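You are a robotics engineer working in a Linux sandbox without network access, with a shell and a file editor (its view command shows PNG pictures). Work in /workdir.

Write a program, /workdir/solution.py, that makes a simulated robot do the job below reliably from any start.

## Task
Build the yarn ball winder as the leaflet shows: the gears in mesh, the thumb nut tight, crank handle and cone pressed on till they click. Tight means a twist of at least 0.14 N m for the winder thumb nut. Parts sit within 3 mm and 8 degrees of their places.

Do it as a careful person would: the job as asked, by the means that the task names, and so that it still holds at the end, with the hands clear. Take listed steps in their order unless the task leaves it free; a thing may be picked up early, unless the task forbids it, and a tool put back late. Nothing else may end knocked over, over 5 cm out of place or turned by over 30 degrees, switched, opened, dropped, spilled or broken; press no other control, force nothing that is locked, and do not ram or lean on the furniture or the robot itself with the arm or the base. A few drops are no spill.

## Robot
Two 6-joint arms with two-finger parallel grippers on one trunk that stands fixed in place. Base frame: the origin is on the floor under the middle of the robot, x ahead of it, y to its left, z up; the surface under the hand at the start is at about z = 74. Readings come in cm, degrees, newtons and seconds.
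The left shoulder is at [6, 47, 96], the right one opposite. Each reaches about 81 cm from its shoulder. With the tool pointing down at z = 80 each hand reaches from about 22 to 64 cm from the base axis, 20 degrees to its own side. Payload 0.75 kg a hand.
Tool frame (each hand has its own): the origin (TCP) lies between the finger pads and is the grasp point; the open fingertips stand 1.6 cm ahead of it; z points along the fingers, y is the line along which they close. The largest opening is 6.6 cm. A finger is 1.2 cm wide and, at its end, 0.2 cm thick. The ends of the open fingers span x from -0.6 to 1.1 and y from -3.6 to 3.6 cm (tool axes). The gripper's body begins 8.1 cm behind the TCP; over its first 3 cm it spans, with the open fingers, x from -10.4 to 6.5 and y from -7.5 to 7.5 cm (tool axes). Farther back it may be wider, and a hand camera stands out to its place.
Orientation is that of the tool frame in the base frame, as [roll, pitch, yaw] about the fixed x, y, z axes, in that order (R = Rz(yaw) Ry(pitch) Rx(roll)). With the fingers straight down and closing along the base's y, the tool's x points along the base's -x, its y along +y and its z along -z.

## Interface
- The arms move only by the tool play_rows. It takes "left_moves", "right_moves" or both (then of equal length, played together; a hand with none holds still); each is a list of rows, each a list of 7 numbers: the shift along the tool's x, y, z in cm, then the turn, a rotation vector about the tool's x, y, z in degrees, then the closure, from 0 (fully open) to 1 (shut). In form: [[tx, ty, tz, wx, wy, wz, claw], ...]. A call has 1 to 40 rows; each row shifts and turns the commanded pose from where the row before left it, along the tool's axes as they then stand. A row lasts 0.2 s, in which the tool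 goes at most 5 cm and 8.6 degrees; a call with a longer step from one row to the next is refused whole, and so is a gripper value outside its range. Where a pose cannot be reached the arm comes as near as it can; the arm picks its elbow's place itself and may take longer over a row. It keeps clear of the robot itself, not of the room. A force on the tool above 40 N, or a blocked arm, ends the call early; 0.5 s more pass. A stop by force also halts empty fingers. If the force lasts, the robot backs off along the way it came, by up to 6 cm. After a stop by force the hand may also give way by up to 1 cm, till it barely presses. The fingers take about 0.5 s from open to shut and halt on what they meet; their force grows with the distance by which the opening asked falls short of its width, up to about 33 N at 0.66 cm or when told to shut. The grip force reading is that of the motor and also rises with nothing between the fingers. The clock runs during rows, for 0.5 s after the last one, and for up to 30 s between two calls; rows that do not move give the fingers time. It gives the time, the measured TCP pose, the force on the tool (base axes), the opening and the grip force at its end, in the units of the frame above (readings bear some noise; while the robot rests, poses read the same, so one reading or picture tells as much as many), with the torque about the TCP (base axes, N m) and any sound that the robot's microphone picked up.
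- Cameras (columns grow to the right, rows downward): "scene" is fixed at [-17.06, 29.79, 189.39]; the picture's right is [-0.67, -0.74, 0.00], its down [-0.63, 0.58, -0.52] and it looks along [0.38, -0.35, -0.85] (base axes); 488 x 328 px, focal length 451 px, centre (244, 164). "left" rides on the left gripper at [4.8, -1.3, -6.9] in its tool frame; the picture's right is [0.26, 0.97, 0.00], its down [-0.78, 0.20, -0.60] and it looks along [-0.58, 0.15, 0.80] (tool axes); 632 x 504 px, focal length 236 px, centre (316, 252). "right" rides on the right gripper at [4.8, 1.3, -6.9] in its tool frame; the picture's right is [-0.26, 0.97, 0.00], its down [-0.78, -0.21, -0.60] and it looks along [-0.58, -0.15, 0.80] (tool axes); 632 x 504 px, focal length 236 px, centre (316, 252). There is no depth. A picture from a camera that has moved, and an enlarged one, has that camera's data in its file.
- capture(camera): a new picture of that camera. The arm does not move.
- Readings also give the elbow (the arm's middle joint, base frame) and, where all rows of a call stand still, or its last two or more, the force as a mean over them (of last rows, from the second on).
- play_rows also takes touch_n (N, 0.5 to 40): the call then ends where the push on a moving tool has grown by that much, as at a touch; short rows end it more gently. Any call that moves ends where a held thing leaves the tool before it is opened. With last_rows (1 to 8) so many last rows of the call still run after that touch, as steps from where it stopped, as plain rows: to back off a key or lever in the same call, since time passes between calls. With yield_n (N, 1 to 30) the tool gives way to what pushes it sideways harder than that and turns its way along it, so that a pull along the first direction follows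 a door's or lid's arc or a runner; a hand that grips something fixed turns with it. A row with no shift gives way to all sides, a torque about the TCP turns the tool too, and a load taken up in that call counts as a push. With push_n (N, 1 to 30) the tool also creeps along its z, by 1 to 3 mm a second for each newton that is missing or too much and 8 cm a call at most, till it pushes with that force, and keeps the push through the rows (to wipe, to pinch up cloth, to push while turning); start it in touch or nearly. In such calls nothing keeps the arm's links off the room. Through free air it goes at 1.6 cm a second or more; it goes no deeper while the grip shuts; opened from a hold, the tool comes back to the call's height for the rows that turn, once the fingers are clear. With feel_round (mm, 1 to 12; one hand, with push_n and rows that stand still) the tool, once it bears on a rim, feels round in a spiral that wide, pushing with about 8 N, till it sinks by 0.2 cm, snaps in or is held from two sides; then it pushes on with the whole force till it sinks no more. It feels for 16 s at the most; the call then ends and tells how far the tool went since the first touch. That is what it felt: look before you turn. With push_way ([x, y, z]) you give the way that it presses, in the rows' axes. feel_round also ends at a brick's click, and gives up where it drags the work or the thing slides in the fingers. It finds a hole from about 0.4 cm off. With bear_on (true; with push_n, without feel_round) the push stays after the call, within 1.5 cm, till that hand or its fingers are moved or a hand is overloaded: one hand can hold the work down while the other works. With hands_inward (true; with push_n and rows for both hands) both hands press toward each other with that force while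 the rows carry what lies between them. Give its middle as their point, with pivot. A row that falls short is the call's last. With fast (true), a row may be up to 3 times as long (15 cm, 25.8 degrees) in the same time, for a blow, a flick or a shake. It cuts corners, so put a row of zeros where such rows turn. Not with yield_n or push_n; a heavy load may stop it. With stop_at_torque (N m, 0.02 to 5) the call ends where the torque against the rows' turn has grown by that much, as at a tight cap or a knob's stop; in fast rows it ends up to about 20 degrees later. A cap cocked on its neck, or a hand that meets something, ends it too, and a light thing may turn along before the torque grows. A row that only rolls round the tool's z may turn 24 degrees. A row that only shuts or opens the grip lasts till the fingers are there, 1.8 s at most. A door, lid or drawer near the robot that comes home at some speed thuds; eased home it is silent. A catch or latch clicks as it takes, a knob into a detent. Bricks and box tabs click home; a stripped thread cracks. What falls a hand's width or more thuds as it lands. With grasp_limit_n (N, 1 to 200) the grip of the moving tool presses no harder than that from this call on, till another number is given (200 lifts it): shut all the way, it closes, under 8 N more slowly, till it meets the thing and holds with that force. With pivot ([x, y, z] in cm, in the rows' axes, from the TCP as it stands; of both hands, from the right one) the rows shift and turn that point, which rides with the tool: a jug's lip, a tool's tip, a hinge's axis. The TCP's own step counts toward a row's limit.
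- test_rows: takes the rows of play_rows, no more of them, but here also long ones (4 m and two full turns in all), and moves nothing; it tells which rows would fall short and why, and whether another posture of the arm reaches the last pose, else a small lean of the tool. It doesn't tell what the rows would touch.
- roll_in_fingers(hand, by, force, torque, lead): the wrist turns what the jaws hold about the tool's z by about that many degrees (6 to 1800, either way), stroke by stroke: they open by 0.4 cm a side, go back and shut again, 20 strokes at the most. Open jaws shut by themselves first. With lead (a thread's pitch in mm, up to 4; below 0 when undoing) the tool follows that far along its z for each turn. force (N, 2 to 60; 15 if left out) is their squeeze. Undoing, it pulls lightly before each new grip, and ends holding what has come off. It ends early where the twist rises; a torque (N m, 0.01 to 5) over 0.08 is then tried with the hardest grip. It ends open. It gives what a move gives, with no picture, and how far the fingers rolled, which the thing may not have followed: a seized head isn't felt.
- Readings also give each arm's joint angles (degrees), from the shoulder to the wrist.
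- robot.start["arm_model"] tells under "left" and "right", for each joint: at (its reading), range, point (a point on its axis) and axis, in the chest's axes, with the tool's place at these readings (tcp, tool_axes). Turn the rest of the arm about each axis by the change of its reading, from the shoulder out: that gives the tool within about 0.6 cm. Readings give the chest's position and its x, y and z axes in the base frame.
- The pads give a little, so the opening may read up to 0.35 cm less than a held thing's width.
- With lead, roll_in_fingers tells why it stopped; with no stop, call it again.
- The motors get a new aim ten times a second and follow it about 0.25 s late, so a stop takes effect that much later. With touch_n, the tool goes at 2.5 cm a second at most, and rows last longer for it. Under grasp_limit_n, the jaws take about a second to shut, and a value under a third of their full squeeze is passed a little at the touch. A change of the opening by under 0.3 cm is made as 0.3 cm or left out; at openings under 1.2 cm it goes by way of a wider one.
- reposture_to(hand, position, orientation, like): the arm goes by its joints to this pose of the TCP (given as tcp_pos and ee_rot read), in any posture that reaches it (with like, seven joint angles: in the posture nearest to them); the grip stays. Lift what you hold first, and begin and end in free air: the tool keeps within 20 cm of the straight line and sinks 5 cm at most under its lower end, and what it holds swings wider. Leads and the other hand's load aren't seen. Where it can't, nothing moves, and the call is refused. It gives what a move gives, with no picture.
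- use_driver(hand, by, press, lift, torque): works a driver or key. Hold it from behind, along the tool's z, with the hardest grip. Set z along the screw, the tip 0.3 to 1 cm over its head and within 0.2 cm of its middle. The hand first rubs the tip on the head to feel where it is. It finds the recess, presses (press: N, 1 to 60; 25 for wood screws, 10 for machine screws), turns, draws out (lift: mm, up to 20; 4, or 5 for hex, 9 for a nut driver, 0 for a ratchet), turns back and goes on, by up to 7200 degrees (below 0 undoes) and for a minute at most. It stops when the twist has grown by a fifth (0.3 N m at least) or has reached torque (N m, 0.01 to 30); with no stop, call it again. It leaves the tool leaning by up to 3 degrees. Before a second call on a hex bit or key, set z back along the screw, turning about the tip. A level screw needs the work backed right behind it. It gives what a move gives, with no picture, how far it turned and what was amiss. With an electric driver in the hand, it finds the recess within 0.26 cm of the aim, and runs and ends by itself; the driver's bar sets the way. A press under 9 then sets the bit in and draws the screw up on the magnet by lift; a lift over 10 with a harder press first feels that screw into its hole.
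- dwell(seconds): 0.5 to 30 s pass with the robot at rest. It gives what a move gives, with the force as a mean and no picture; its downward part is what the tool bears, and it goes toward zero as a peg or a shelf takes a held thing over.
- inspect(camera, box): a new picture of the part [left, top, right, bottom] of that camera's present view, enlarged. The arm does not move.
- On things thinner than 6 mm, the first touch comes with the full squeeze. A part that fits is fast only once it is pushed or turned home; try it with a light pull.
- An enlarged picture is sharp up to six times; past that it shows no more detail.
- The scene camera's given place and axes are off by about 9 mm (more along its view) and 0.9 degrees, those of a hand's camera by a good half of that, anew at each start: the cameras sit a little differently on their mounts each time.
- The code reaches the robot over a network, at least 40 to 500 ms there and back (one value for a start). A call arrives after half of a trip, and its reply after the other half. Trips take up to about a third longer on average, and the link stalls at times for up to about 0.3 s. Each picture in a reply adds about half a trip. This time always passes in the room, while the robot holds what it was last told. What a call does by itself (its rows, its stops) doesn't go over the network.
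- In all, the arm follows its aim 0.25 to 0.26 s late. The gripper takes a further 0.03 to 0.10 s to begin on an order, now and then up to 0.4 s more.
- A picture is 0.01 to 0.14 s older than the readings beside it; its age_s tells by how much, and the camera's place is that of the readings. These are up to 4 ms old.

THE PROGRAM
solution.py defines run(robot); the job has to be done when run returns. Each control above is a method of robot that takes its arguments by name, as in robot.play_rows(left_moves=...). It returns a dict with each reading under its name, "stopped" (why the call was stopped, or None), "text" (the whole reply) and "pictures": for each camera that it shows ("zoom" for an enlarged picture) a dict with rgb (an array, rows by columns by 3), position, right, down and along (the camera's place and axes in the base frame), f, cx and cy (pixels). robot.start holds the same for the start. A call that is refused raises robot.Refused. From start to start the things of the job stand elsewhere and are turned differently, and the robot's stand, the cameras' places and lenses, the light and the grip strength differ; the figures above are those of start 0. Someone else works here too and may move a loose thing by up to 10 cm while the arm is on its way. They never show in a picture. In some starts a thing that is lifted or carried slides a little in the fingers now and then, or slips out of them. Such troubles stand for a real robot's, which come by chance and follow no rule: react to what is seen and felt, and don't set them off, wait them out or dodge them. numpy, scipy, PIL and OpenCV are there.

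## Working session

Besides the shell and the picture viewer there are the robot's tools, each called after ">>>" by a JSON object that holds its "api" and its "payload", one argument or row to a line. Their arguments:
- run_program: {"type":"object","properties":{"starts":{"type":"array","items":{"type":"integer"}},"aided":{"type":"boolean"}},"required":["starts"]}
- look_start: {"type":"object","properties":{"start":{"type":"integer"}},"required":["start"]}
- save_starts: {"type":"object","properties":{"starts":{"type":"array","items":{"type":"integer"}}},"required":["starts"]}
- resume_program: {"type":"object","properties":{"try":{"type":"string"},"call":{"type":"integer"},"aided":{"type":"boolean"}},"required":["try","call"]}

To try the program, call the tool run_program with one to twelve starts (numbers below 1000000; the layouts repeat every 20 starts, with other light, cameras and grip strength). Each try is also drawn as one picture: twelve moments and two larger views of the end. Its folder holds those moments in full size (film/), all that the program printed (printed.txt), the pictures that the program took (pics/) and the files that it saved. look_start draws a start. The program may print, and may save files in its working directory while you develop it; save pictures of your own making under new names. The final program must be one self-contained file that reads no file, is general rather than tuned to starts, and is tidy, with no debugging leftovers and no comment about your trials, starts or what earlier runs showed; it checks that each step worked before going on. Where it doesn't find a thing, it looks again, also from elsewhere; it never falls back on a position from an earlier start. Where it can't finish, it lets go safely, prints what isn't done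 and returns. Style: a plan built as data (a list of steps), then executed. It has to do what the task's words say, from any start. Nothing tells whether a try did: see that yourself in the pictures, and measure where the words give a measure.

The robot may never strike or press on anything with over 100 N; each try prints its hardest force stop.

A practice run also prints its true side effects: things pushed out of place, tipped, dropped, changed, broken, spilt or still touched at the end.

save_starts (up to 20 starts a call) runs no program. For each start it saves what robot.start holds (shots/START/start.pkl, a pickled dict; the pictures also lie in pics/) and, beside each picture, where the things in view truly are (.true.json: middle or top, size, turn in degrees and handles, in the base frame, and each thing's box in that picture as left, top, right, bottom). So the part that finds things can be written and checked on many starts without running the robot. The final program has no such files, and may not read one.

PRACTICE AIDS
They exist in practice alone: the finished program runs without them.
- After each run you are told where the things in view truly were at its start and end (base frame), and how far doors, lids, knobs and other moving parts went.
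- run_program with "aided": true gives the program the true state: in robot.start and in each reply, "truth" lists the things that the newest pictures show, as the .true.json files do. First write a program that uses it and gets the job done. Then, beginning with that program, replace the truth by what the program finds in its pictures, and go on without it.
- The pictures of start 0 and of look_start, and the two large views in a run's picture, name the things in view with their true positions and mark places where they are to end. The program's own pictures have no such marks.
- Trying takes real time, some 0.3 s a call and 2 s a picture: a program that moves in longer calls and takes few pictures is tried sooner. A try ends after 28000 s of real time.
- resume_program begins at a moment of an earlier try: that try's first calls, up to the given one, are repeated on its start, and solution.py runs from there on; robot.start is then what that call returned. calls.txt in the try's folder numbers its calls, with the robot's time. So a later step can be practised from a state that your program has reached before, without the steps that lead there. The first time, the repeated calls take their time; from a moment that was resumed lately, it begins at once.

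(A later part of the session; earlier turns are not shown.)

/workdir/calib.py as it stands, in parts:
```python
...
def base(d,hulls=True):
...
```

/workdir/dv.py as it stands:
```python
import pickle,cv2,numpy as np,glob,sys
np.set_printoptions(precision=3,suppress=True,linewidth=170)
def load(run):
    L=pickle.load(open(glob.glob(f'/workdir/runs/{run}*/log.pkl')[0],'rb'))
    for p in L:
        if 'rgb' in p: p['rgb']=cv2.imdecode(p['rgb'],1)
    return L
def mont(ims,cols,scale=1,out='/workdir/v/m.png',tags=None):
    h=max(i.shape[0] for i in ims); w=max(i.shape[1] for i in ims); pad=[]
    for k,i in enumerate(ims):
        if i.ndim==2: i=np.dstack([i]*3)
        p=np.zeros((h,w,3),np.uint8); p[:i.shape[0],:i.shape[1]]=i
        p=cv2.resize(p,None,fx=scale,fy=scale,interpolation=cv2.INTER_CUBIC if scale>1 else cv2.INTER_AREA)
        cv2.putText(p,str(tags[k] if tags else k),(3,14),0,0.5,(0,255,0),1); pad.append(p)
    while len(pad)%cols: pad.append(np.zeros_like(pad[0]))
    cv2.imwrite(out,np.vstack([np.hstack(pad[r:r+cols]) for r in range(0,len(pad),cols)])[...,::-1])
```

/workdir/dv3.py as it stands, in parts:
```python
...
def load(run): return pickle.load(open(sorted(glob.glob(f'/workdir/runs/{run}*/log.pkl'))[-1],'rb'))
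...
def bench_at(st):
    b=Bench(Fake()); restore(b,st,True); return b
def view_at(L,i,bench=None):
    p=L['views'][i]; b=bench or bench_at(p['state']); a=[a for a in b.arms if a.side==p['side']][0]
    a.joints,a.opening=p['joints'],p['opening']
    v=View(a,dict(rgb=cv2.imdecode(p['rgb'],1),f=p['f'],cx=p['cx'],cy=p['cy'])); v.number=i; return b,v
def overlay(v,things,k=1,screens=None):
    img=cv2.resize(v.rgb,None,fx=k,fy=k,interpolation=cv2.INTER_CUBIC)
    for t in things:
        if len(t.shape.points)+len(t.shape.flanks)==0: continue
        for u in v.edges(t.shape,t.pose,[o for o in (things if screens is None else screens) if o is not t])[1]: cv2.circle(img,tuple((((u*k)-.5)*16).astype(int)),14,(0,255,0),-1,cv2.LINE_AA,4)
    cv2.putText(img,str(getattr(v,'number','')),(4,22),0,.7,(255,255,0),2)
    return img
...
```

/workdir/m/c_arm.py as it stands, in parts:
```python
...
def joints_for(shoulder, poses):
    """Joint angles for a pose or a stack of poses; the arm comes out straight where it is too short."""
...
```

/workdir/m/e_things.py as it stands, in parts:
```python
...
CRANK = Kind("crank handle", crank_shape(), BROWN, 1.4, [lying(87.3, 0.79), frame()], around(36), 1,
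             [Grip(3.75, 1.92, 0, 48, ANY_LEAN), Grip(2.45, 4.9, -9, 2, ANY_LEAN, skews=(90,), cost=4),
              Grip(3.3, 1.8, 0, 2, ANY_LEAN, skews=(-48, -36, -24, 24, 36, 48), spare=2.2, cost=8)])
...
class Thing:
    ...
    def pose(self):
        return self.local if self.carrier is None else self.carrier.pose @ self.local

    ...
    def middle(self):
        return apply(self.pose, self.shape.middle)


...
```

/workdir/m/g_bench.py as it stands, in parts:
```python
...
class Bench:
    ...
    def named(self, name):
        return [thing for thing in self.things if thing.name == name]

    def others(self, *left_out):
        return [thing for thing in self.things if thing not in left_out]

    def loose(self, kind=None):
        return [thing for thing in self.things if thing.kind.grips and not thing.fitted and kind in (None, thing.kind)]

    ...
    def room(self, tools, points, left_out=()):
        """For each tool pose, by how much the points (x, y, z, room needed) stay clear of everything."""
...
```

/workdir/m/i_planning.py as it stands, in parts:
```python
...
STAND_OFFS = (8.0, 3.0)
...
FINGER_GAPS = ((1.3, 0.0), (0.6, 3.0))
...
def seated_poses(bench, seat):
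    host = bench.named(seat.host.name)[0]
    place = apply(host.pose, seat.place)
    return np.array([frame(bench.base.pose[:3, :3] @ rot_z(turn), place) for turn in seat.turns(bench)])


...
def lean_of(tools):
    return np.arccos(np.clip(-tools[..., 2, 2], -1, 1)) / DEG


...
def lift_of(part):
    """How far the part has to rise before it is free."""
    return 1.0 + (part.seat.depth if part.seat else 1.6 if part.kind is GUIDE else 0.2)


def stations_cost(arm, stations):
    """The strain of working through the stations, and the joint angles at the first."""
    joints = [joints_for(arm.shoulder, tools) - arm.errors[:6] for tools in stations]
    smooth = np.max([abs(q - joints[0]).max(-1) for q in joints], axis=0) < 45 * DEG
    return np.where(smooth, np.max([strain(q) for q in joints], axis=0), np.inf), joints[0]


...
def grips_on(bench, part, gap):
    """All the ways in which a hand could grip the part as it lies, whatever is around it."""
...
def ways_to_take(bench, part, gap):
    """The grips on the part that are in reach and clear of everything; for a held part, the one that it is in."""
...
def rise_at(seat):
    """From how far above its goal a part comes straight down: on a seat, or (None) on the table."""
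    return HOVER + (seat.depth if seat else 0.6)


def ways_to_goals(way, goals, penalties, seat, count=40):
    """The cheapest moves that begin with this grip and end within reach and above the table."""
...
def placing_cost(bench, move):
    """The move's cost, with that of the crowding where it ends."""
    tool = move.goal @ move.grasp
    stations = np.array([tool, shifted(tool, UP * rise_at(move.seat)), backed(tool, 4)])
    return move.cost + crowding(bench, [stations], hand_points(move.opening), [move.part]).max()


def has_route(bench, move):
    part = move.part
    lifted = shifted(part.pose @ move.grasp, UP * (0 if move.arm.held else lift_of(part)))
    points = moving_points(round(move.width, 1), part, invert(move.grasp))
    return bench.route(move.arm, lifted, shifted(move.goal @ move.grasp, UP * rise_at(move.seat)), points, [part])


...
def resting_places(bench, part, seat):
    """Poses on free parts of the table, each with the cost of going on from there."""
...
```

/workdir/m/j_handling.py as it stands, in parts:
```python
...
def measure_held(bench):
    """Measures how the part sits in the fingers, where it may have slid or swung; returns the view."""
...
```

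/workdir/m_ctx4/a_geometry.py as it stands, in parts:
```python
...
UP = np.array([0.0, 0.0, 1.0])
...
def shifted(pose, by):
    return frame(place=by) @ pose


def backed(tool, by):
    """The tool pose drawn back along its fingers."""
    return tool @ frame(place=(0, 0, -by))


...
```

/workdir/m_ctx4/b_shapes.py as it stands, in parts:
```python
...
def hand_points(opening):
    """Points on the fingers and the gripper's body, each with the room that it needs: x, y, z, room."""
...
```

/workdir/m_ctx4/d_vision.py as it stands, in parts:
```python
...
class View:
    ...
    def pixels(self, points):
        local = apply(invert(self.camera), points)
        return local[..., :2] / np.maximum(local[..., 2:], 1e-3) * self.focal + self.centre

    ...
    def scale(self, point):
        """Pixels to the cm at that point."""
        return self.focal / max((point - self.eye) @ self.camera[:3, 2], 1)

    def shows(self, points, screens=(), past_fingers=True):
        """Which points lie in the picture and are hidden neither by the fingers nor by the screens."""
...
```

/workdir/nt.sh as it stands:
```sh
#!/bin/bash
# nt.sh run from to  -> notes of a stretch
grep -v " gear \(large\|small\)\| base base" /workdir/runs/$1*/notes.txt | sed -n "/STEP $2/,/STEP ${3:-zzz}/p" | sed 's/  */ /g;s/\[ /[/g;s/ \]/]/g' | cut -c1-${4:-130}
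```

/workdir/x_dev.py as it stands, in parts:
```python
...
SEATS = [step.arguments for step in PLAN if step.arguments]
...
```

View /workdir/v/m.png

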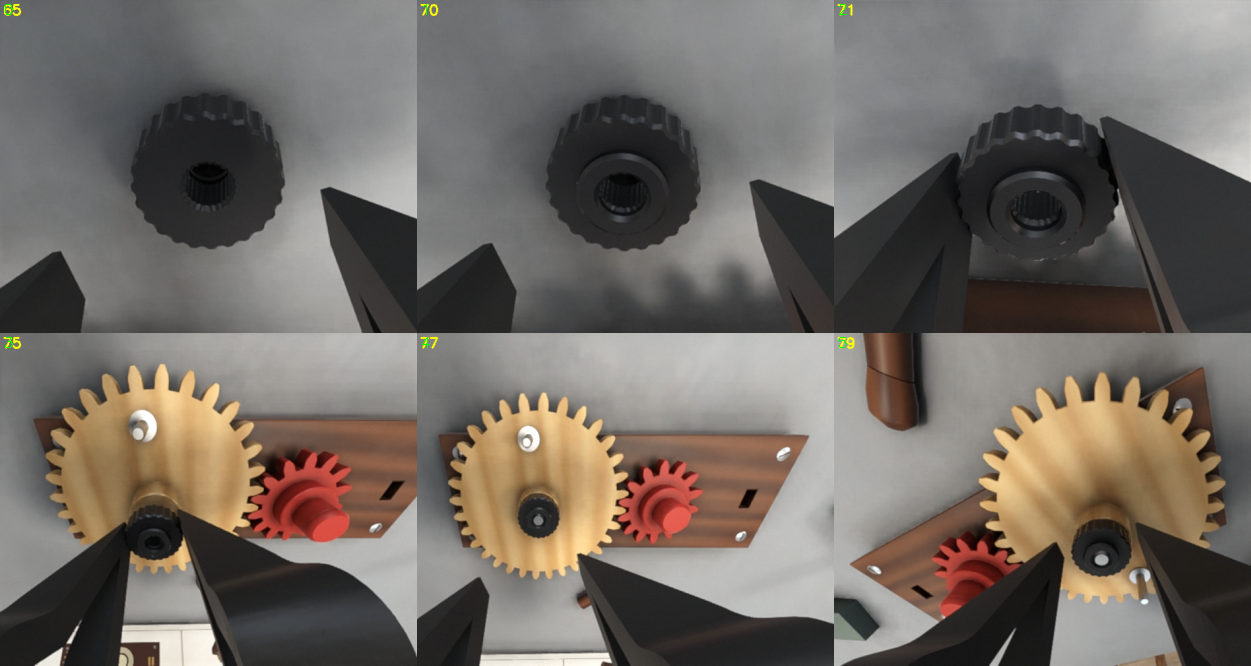

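```bash
cd /workdir; for r in 2 9; do echo == $r; grep "found crank\|crank.*\(loose\|held\)\|loose crank\|held crank\|move crank\|down\|grip" runs/026_start$r/notes.txt | grep -B0 -A0 "crank" | cut -c1-140; done; echo == 4; ./nt.sh 026_start4 yarn | head -14; echo == 3; ./nt.sh 026_start3 crank cone; echo == 7; grep -A1 "left the tool" runs/026_start7/notes.txt | cut -c1-100; echo == 5; grep -B3 -A2 SETB runs/026_start5/notes.txt | cut -c1-130
```

```text
== 2
c77 v31 found crank handle 0.76 [19.07 -2.96 74.91] 87.30
== 9
c52 v23 found crank handle 0.72 [42.93 -3.34 75.17] 112.91
== 4
c497 v168 STEP yarn guide in its slot
c497 v168 move yarn guide left take seat 40 40 4.35 3.20 [44.66 10.74 79.95] [48.55 -6.8 75.96] 0
c502 v169 loose yarn guide s0.70 n110 d[0.03 0.03 0.09] [0.6 -0.3 -1.6]
c504 v170 loose yarn guide s0.80 n104 d[-0.01 -0.05 -0.01] [0.6 0.2 1.]
c505 v170 arrive [-0.02 -0.03 0.]
c506 v170 grip 1.89 1.90
c508 v171 held yarn guide s0.78 n85 d[0.05 0.04 0.01] [-1.2 0.4 1.1]
c508 v171 SETBACK there is no way to move the yarn guide
c511 v171 SETBACK there is no way to move the yarn guide
c514 v171 SETBACK there is no way to move the yarn guide
c517 v171 SETBACK there is no way to move the yarn guide
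c520 v171 SETBACK there is no way to move the yarn guide
c523 v171 SETBACK there is no way to move the yarn guide
c526 v171 SETBACK there is no way to move the yarn guide
== 3
c309 v118 STEP crank handle pressed on to the large gear's pin
c309 v118 move crank handle right take table 30 30 14.15 5.30 [53.92 1.38 74.91] [43.12 -35.72 74.79] 87
c313 v119 loose crank handle s0.71 n67 d[0.05 -0.12 0.03] [0.3 -0.2 3.5]
c315 v120 loose crank handle s0.68 n58 d[-0.02 -0.01 0.06] [-0.3 0.1 -0.4]
c316 v120 arrive [0.02 0.05 -0.04]
c317 v120 grip 1.73 1.80
c319 v121 held crank handle s0.35 n55 d[0.3 0.36 0.75] [9.3 -7.4 -48.5]
c319 v121 move crank handle right held seat 31 67 9.60 3.00 [54.04 1.7 76.92] [43.3 -18.15 78.24] 0
c322 v122 held crank handle s0.37 n51 d[0.01 -0.06 0.16] [-0.5 0.3 -0.]
c323 v123 miss [-0.28 0.33 -0.45] [0.11 0.24 0.91]
c329 v124 held crank handle s0.43 n42 d[0.14 -0.18 -0.38] [8.6 -1.7 4.8]
c330 v125 miss [-0.22 0.1 -0.01] [-9.01 1.65 -4.75]
c336 v126 held crank handle s0.55 n40 d[0.06 -0.08 0.11] [0.2 -1.1 -0.5]
c337 v127 miss [0.05 0.25 0.02] [0.41 0.3 0.39]
c339 v127 lined [0.07 0.04 2.65]
c341 v128 held crank handle s0.50 n40 d[0.01 -0.04 0.02] [-0.6 -0.2 0.]
c342 v129 lower 1.55 [0. -0.3 1.42] [-0.46 -0.24 -0.15] [-3.9 -2.7 5.]
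c344 v130 held crank handle s0.50 n37 d[-0.01 0.09 -0.18] [-0.6 0.2 -0.1]
c345 v131 lower -0.08 [0.05 4.68 0.8] [0.55 -1.05 -0.19] [-5.2 -4.5 14.8]
c345 v131 SETBACK the crank handle does not slide on
c348 v131 move crank handle right held seat 61 60 6.58 3.00 [43.43 -16.67 85.19] [43.84 -21.65 78.33] 0
c350 v132 held crank handle s0.59 n40 d[0.01 -0.01 0.02] [0.2 -0.5 -0.]
c351 v133 miss [0.38 4.65 0.12] [-0.16 -0.44 -0.4]
c355 v134 held crank handle s0.46 n40 d[-0.01 0.03 -0.08] [-0.3 0.1 -0.]
c356 v135 miss [0.36 0.22 0.21] [0.4 0.56 -0.47]
c359 v136 held crank handle s0.56 n40 d[-0.01 0.04 -0.1] [-0.3 -0.1 0.]
c360 v137 miss [0.12 0.22 0.05] [0.28 -0.33 -0.2]
c361 v137 lined [0. 0.02 2.62]
c363 v138 held crank handle s0.59 n40 d[-0.03 0.09 -0.22] [-0.6 -0.2 0.1]
c364 v139 lower 1.55 [-0.25 -0.15 1.4] [-0.66 -0.63 0.3] [-5.7 -2.4 4.]
c366 v140 held crank handle s0.49 n38 d[-0.02 0.04 -0.1] [-0.4 -0.5 0.2]
c367 v141 lower -0.08 [-0.22 -0.31 0.29] [0.27 -1.1 -0.05] [-7. -1.8 7.]
c372 v143 over crank handle s0.00 n0 d[0. -0. -0.12] [0. 0. 0.] 0.00
c375 v145 over crank handle s0.00 n0 d[0. 0. -0.12] [0. 0. 0.] 0.00
c378 v147 over crank handle s0.39 n64 d[0.02 -0.11 -0.31] [-0.9 0.4 0.] -0.19
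c381 v149 over crank handle s0.00 n0 d[0. 0. -0.12] [0. 0. 0.] 0.00
c384 v151 over crank handle s0.00 n0 d[0. 0. -0.12] [0. 0. 0.] 0.00
c387 v153 over crank handle s0.39 n64 d[0.01 -0.11 -0.34] [-1. -0.2 0.1] -0.22
c392 v153 push 8 [0.13 0.17 -2.9] None
c395 v153 SETBACK the crank handle has not clicked
c399 v155 over crank handle s0.00 n0 d[-0. 0. 0.38] [0. 0. 0.] 0.50
c402 v157 over crank handle s0.00 n0 d[0. 0. -0.12] [0. 0. 0.] 0.00
c405 v159 over crank handle s0.14 n20 d[-0.01 -0. 2.23] [-0. 0. -0.] 2.35
c405 v159 SETBACK the crank handle is not on the winder
c413 v161 found crank handle 0.82 [41.36 -10.89 74.91] 87.30
c413 v161 move crank handle right take table 18 18 32.87 4.60 [41.36 -10.89 74.91] [33.5 -22.05 74.79] 87
c417 v162 loose crank handle s0.54 n94 d[0.07 -0.23 0.04] [-1.3 -0.8 -1.4]
c419 v163 loose crank handle s0.52 n93 d[-0.12 -0.01 0.22] [2.9 1.4 1.8]
c420 v163 arrive [0.04 0.05 0.05]
c421 v163 grip 1.73 1.80
c423 v164 held crank handle s0.33 n73 d[-1.4 -0.34 -0.52] [4.5 12.9 46.8]
c423 v164 move crank handle right held table 16 31 4.78 3.00 [39.76 -11.67 75.63] [32.28 -22.38 74.79] 87
c425 v165 held crank handle s0.59 n85 d[-0.27 0.5 0.31] [-12.9 -4. -0.2]
c427 v165 down [0.18 -0.02 0.08] [0.02 -0.34 0.01]
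c431 v166 loose crank handle s0.60 n94 d[0.17 -0.09 -0.08] [-1.2 -0.7 -0.3]
c431 v166 move crank handle right take table 40 46 1.67 3.22 [33.67 -24.59 74.82] [33.5 -24.5 74.] 0
c435 v167 loose crank handle s0.62 n68 d[0.04 -0.12 0.28] [0.8 0.8 0.]
c437 v168 loose crank handle s0.56 n65 d[0.04 0.03 -0.01] [0.3 -0.1 0.1]
c438 v168 arrive [-0.02 0.04 -0.01]
c439 v168 grip 1.73 1.92
c441 v169 held crank handle s0.43 n37 d[-0.03 -0.01 -0.02] [0.1 0.2 -0.8]
c441 v169 move crank handle right held table 42 46 1.00 3.00 [33.77 -24.7 76.7] [33.5 -24.5 74.] 0
c443 v170 held crank handle s0.43 n37 d[-0. 0.01 -0.05] [0.1 -0.2 0.]
c445 v170 down [0.09 0.16 0.32] [0.83 0.29 -0.71]
c449 v171 loose crank handle s0.70 n67 d[0.06 0.06 0.2] [-0.2 -0.3 0.1]
c449 v171 move crank handle right take seat 0 0 0.31 3.22 [33.56 -24.44 76.65] [51.97 -19.5 78.26] 0
c453 v172 loose crank handle s0.41 n60 d[0.13 -0.06 -0.44] [0. 0.1 -0.]
c455 v173 loose crank handle s0.47 n64 d[-0.01 0.05 0.23] [0.1 -0.1 0.3]
c456 v173 arrive [-0.02 0.04 -0.05]
c457 v173 grip 1.56 1.92
c459 v174 held crank handle s0.64 n42 d[-0.03 -0.12 -0.1] [1. 0.4 -0.2]
c459 v174 move crank handle right held seat 0 1 0.19 2.90 [33.6 -24.61 77.99] [51.97 -19.5 78.26] 0
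c461 v175 held crank handle s0.62 n40 d[-0. 0.01 0.33] [0. 0. 0.]
c462 v176 miss [-5.86 4.51 -0.1] [0.55 -0.36 -0.11]
c465 v177 held crank handle s0.57 n41 d[0. 0.01 0.01] [-0. -0.1 0.]
c466 v178 miss [0. 0.01 0.14] [-0.15 -0.06 0.14]
c467 v178 lined [-0.01 -0.06 2.65]
c469 v179 held crank handle s0.50 n41 d[0.01 -0.01 -0.02] [0.2 -0.2 -0.]
c470 v180 lower 1.55 [0.02 0.06 1.85] [0.77 -0.75 0.45] [1.3 0.4 5.2]
c472 v181 held crank handle s0.45 n40 d[-0.07 0.06 0.1] [0.3 -0.2 -0.]
c473 v182 lower -0.08 [-0.03 0. 0.26] [0.16 -0.98 0.46] [-3.3 -3.9 4.]
c478 v184 over crank handle s0.46 n63 d[0. -0.01 0.09] [-0.5 0.3 0.] 0.21
c481 v186 over crank handle s0.44 n62 d[0. -0.03 0.05] [-0. 0.3 -0.] 0.17
c486 v186 push 8 [0.23 0.15 -0.13] None
c487 v186 push 12 [0.39 0.22 -0.17] None
c488 v186 push 15 [0.56 0.23 -0.16] None
c489 v186 push 18 [0.76 0.27 -0.28] snap None
c494 v188 over crank handle s0.43 n62 d[0.01 -0.05 -0.21] [-0.3 0.3 -0.] -0.09
c494 v188 STEP cone pressed on to the small gear
== 7
c460 v149 SETBACK the right arm stopped in row 7 (right hand): the held thing left the tool; the com
c471 v151 found thumb nut 0.97 [ 48.64 -41.83  74.61] 0.00
--
c501 v158 SETBACK the right arm stopped in row 7 (right hand): the held thing left the tool; the com
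c512 v160 found thumb nut 0.99 [ 48.39 -42.19  74.61] 0.00
--
c896 v262 SETBACK the right arm stopped in row 7 (right hand): the held thing left the tool; the com
== 5
c337 v118 STEP crank handle pressed on to the large gear's pin
c337 v118 move crank handle right take table 15 15 7.99 2.52 [ 44.73 -16.5   74.91] [ 34.72 -19.12  74.79] 87
c341 v119 loose crank handle s0.06 n78 d[ 1.82 -0.34 -0.11] [  1.1  -0.6 -11.9]
c341 v119 SETBACK the crank handle is not where it was
c349 v121 found crank handle 0.88 [ 37.68 -21.37  74.91] 87.30
c349 v121 move crank handle right take table 41 46 2.04 3.22 [ 37.68 -21.37  74.91] [ 33.5 -17.   74. ] 0
```

```bash
cd /workdir && cat > t31.py <<'E'
from dv3 import *
def diag(b,part):
    for gap,_ in FINGER_GAPS:
        for g in grips_on(b,part,gap):
            picks=part.pose@g.grasp
            stations = [picks, shifted(picks, UP * lift_of(part))] + [backed(picks, by) for by in STAND_OFFS]
            c=stations_cost(g.arm,stations)[0]; ok=np.isfinite(c)
            if not ok.any(): print(gap,g.arm.side,g.width,len(c),'unreachable'); continue
            rooms=np.array([b.room(t[ok],hand_points(g.opening)) for t in stations]); k=rooms.min(0).argmax()
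            who=[t.name for t in b.things if min(b.room(s[ok][k:k+1],hand_points(g.opening),b.others(t)) for s in stations)<0]
            print(gap,g.arm.side,g.width,len(c),ok.sum(),'best room',rooms[:,k],'lean',round(lean_of(picks[ok][k])),who)
if __name__=='__main__':
  for run,st in (('026_start2','s7'),('026_start9','s1')):
    L=load(run); b=bench_at(L['states'][st][1]); part=b.loose(CRANK)[0]; print(run,part.middle,part.pose[:3,2],b.base.middle); diag(b,part)
  L=load('026_start4'); b=bench_at(L['views'][171]['state']); part=b.arm.held
  _,v=view_at(L,171,b); 
  b.robot.calls=0
  import types
  look=lambda arm,pts: v
  measure_held(b)
  way=ways_to_take(b,part,1.3)[0]; seat=SEATS[-1][1]
  for g in seated_poses(b,seat):
      tool=g@way.grasp
      for t in (tool,shifted(tool,UP*rise_at(seat)),backed(tool,4)): print(np.degrees(joints_for(way.arm.shoulder,t)-way.arm.errors[:6]),b.room(t[None],hand_points(3.2),[part]))
  goals,pen=resting_places(b,part,seat); print(len(goals),np.sort(pen)[[0,10,100,-1]])
  ms=ways_to_goals(way,goals,pen,None); print(len(ms),[(round(m.cost,1),round(placing_cost(b,m),1),bool(has_route(b,m))) for m in ms[:40:5]])
E
python t31.py; python dv3.py 026_start3 "[129,131,147,121]" 4 .6 1; cp v/m.png v/m1.png; python dv3.py 026_start9 "[0,3,4,5,7,8,9,10]" 3 .5 99 
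```

```text
026_start2 [19.067 -2.96  74.905] [ 0.95  -0.31   0.047] [ 37.61  -17.706  77.388]
1.3 right 1.92 47 47 best room [0.356 0.341 2.    1.324] lean 29 []
1.3 left 1.92 47 39 best room [-0.288 -0.288  2.     0.748] lean 21 ["robot's deck"]
1.3 right 4.9 10 5 best room [-1.949 -1.9   -1.562 -1.824] lean 16 ["robot's deck"]
1.3 left 4.9 10 10 best room [-1.949 -1.9   -1.562 -1.824] lean 16 ["robot's deck"]
1.3 right 1.8 124 124 best room [0.371 0.759 2.    1.34 ] lean 30 []
1.3 left 1.8 124 100 best room [0.371 0.759 2.    1.34 ] lean 30 []
0.6 right 1.92 59 59 best room [0.21  0.241 2.    1.24 ] lean 41 []
0.6 left 1.92 59 47 best room [0.151 0.132 2.    1.299] lean 22 []
0.6 right 4.9 14 7 best room [-1.896 -1.947 -1.52  -1.866] lean 24 ["robot's deck"]
0.6 left 4.9 14 12 best room [-1.799 -1.898 -1.52  -1.835] lean 24 ["robot's deck"]
0.6 right 1.8 132 129 best room [0.371 0.759 2.    1.245] lean 30 []
0.6 left 1.8 132 104 best room [0.371 0.759 2.    1.245] lean 30 []
026_start9 [42.932 -3.336 75.169] [-0.243  0.888 -0.389] [ 48.656 -12.216  77.511]Traceback (most recent call last):
  File "/workdir/t31.py", line 20, in <module>
    measure_held(b)
    ~~~~~~~~~~~~^^^
  File "<string>", line 1632, in measure_held
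  File "<string>", line 1164, in look
  File "<string>", line 1154, in enlarged
AttributeError: 'Fake' object has no attribute 'inspect'
```

View /workdir/v/m1.png

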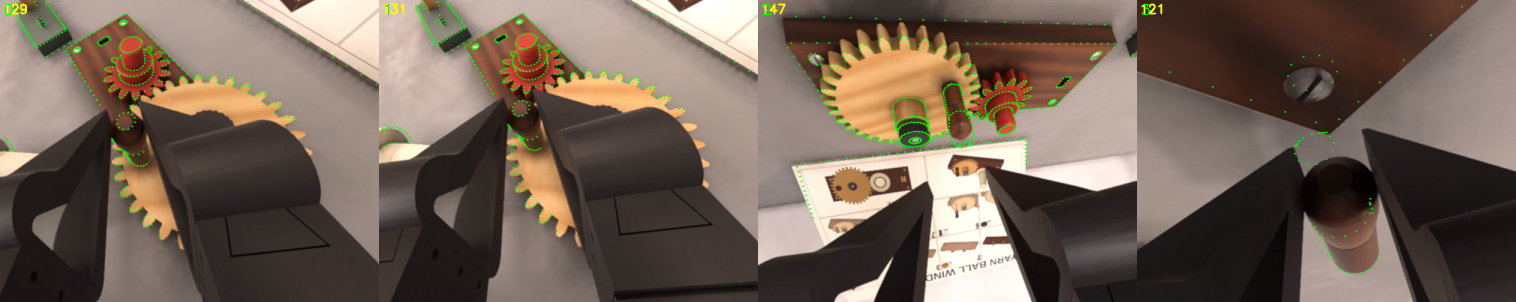

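```bash
cd /workdir && cat > t32.py <<'E'
from dv3 import *
def crops(run,name,idx,st,half=5,cols=6):
    L=load(run); b=bench_at(L['states'][st][1] if isinstance(st,str) else L['views'][st]['state']); part=[t for t in b.named(name) if not t.fitted][0]; ims=[]
    for i in idx:
        _,v=view_at(L,i,b)
        if not v.shows(part.middle[None])[0]: continue
        c=v.pixels(part.middle); r=int(half*v.scale(part.middle)); k=130/r
        img=overlay(v,[part],k); c=(c*k).astype(int); img=np.pad(img,((130,130),(130,130),(0,0)))[c[1]:c[1]+260,c[0]:c[0]+260].copy()
        cv2.putText(img,str(i),(4,16),0,.5,(255,255,0),1); ims.append(img)
    mont(ims[:12],cols,1)
if __name__=='__main__': crops('026_start9','crank handle',list(range(0,24,1))+[110,112],'s1')
E
python t32.py; sed -i 's/  import types/  pass/; s/  look=lambda arm,pts: v/  import dv3; dv3.look=lambda arm,pts: v/' t31.py; python t31.py | tail -9; head -16 runs/026_start9/notes.txt | cut -c1-120
```

```text
c0 v-1 held yarn guide s0.78 n86 d[0.05  0.043 0.007] [-1.2  0.4  1. ]
[-44.978  69.775  31.421 -30.719  56.133  61.248] [1.621]
[-44.978  67.624  31.308 -29.901  58.032  59.766] [2.]
[-43.18   60.007  44.968 -32.884  54.015  65.655] [2.]
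[ -58.103   79.357   11.696   26.342  121.467 -138.765] [-1.88]
[ -58.103   77.679   11.696   26.76   123.003 -137.969] [-2.047]
[ -59.08    77.121   11.696   26.35   123.907 -138.765] [-1.204]
2400 [ 4.69   5.036  5.197 15.76 ]
0 []
c0 v-1 STEP find the base and the parts
c52 v23 found large gear 0.93 [ 56.49 -32.39  75.7 ] 0.00
c52 v23 found holder 0.79 [59.25  3.57 75.6 ] 0.00
c52 v23 found yarn guide 0.73 [58.16  6.36 79.95] 0.00
c52 v23 found small gear 0.94 [32.35  0.24 76.  ] 0.00
c52 v23 found cone 0.90 [ 37.38 -41.45  76.49] 102.00
c52 v23 found spacer 0.92 [62.01 15.88 74.5 ] 0.00
c52 v23 found spacer 0.82 [42.05 -4.81 74.5 ] 0.00
c52 v23 found thumb nut 0.96 [ 57.68 -19.69  74.61] 0.00
c52 v23 found crank handle 0.72 [42.93 -3.34 75.17] 112.91
c52 v23 STEP make room around the base
c52 v23 STEP spacer on the plain axle
c52 v23 move spacer left take table 24 24 1.90 3.50 [62.01 15.88 74.5 ] [28.5 -9.5 74. ] 0
c57 v24 loose spacer s0.75 n113 d[-0.21 -0.01 -0.02] [0.  0.1 0. ]
c59 v25 loose spacer s0.75 n113 d[-0.01 -0.03  0.01] [-0.1 -0.   0.1]
c61 v25 arrive [ 0.11 -0.    0.  ]
```

View /workdir/v/m.png

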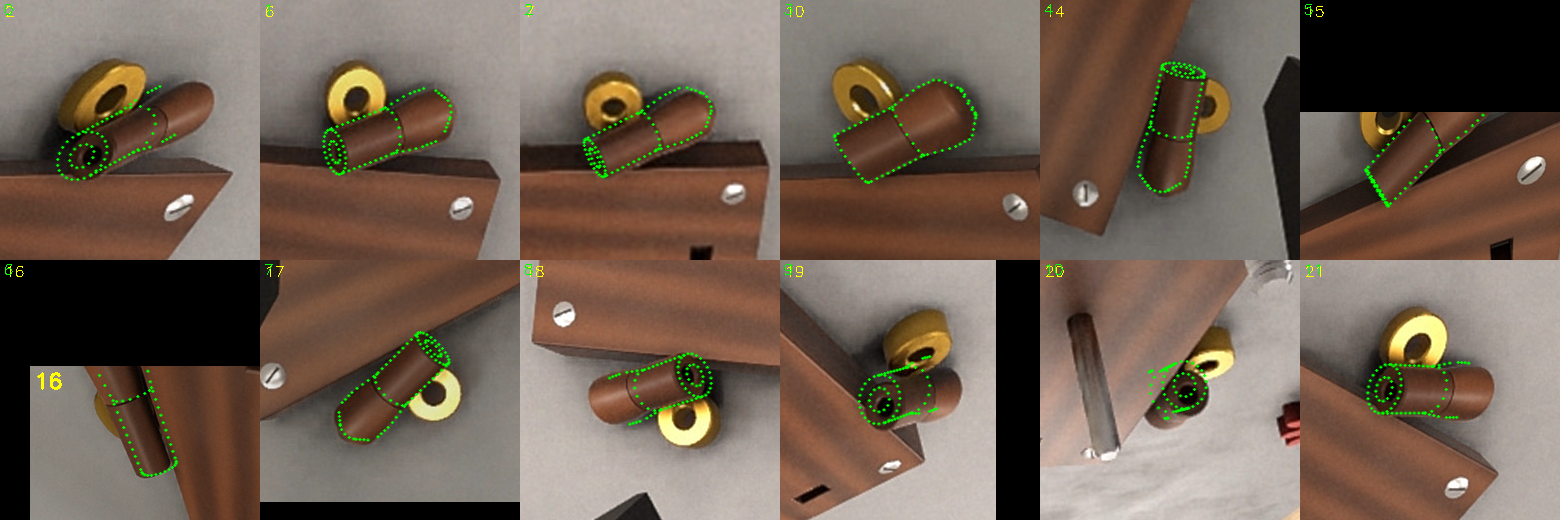

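```bash
cd /workdir && sed -n '/^def spacer_shape/,/^def guide_shape/p;/^def finger_solids/,$p' m/b_shapes.py; grep -n "headings" m/*.py | cut -c1-150
```

```text
def spacer_shape():
    shape = Shape().lathe([(1.1, 0), (1.1, 0.93)], outline=4).lathe([(1.1, 0.93), (1.03, 1)], outline=0)
    return shape.ring(1.1, 0.07).ring(1.1, 0.93).ring(1.03, 1).ring(0.506, 1, 24).ring(0.506, 0, 24)


def nut_shape():
    """The rim has 24 lobes; its edge points lie on the crests and in the troughs by turns."""
    shape = Shape().lathe([(0.8, 0), (0.8, 0.36), (1.36, 0.36), (1.36, 1.22)], outline=0)
    radii = np.tile([1.43, 1.37], 24)
    return shape.ring(radii, 0.36, 48).ring(radii, 1.22, 48).ring(0.52, 1.3, 24)


def small_gear_shape():
    shape = Shape().lathe([(3.15, 0), (3.15, 1)], outline=0)
    shape.teeth(14, [(2.28, 0.3), (2.6, 0.324), (2.85, 0.268), (3.15, 0.104)], 1)
    shape.lathe([(1.6, 1), (1.6, 2.15), (0.95, 2.15), (0.95, 3.45)], outline=4)
    shape.lathe([(1.02, 3.6), (0.85, 4)], outline=0)
    return shape.ring(1.6, 1).ring(1.6, 2.15).ring(0.95, 2.15, 20).ring(0.85, 4, 24)


def large_gear_shape():
    shape = Shape().lathe([(6.75, 0), (6.75, 1)], outline=0)
    shape.teeth(32, [(5.88, 0.31), (6.2, 0.32), (6.45, 0.27), (6.75, 0.1)], 1)
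    shape.lathe([(1.5, 1), (1.5, 2.75)], outline=6).ring(1.5, 1).ring(1.5, 2.75, 40).ring(0.41, 2.75, 20)
    shape.lathe([(0.7, 1), (0.7, 1.2)], CRANK_PIN, 0).lathe([(0.29, 1.2), (0.29, 3.4)], CRANK_PIN, 8)
    return shape.ring(0.7, 1.2, 20, CRANK_PIN).ring(0.22, 3.4, 8, CRANK_PIN)


def crank_shape():
    shape = Shape().lathe([(0.79, 0), (0.79, 2.37)], outline=10)
    shape.lathe([(0.79, 2.37), (0.96, 3.5), (0.95, 4.3), (0.42, 4.9)], outline=4)
    return shape.ring(0.79, 0, 24).ring(0.79, 2.37, 16).ring(0.42, 4.9, 12).ring(0.39, 0, 12)


def cone_shape():
    shape = Shape().lathe([(3.5, 0), (3.5, 0.31)], outline=0).lathe([(2, 0.31), (2, 1.76)], outline=3)
    shape.lathe([(2, 1.76), (1.57, 8.32)], outline=18).lathe([(1.57, 8.32), (1.7, 8.58), (1.7, 8.9)], outline=1)
    return shape.ring(3.5, 0, 48).ring(3.5, 0.31, 48).ring(2, 0.31, 24).ring(1.62, 9, 28).ring(1.15, 0, 20)


def guide_shape():
def finger_solids(opening):
    """What the fingers hide from the hand's own camera."""
    shape = Shape()
    sections = ((1.6, -0.1, 0.87, 0.0, 0.21), (-4.0, -2.3, 2.4, 0.4, 2.9), (-9.0, -2.5, 2.6, 0.4, 3.6))
    for side in (-1, 1):
        shape.solid([[x, side * (opening / 2 + y), z] for z, x0, x1, y0, y1 in sections
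                     for x in (x0, x1) for y in (y0, y1)])
    return shape


@cache
def hand_points(opening):
    """Points on the fingers and the gripper's body, each with the room that it needs: x, y, z, room."""
    points = []
    for back in (0, 0.4, 0.8, 1.3, 1.9, 2.6, 3.4, 4.3, 5.3, 6.5, 8):
        for x in np.linspace(max(-0.6 - 0.27 * back, -2.6), 0.9 + 0.21 * back, 3 if back < 3 else 5):
            for y in np.linspace(0.1 * min(back, 4), 0.3 + 0.43 * back, 2 if back < 3 else 4):
                points += [[x, side * (opening / 2 + y), 1.6 - back, 0.08 + 0.05 * back] for side in (-1, 1)]
    for box in (((-3.5, 3.5), (-7.5, 7.5), (-11, -8.1)), ((-10.4, -3.5), (-3, 3), (-14, -8.1)),
                ((3.5, 6.5), (-2.5, 2.5), (-11, -6.5)), ((-3.5, 3.5), (-3.5, 3.5), (-22, -12))):
        xs, ys, zs = [np.linspace(low, high, int((high - low) / 1.4) + 2) for low, high in box]
        points += [[x, y, z, 0.4] for x in xs for y in ys for z in zs
                   if x in box[0] or y in box[1] or z in box[2]]
    return np.array(points)

m/e_things.py:6:# headings: the turns about the vertical worth trying. twins: turns about its own axis that look much alike.
m/e_things.py:8:Kind = namedtuple("Kind", "name shape colour size rests headings twins grips", defaults=(1, ()))
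m/f_finding.py:86:        headings = kind.headings if len(kind.rests) == 1 or tilt_of(rest) > 0 else [0]
m/f_finding.py:87:        poses = search(view, kind.shape, [resting(kind, rest, place, h) for h in headings], reach, screens)
m/f_finding.py:89:                 for pose in poses[:1 if len(headings) < 6 else 3]]
m/f_finding.py:200:            poses = [resting(BASE, frame(), place, heading) for heading in BASE.headings]
m/f_finding.py:213:             for x in (60, 70, 80, 90) for y in range(-32, 13, 4) for heading in LEAFLET.headings]
m/j_handling.py:34:        angles = (part.kind.headings - part.kind.headings[2]) / DEG
m/j_handling.py:77:        starts = turned(gear, np.outer(gear.kind.headings - gear.kind.headings[2], UP) / DEG)
```

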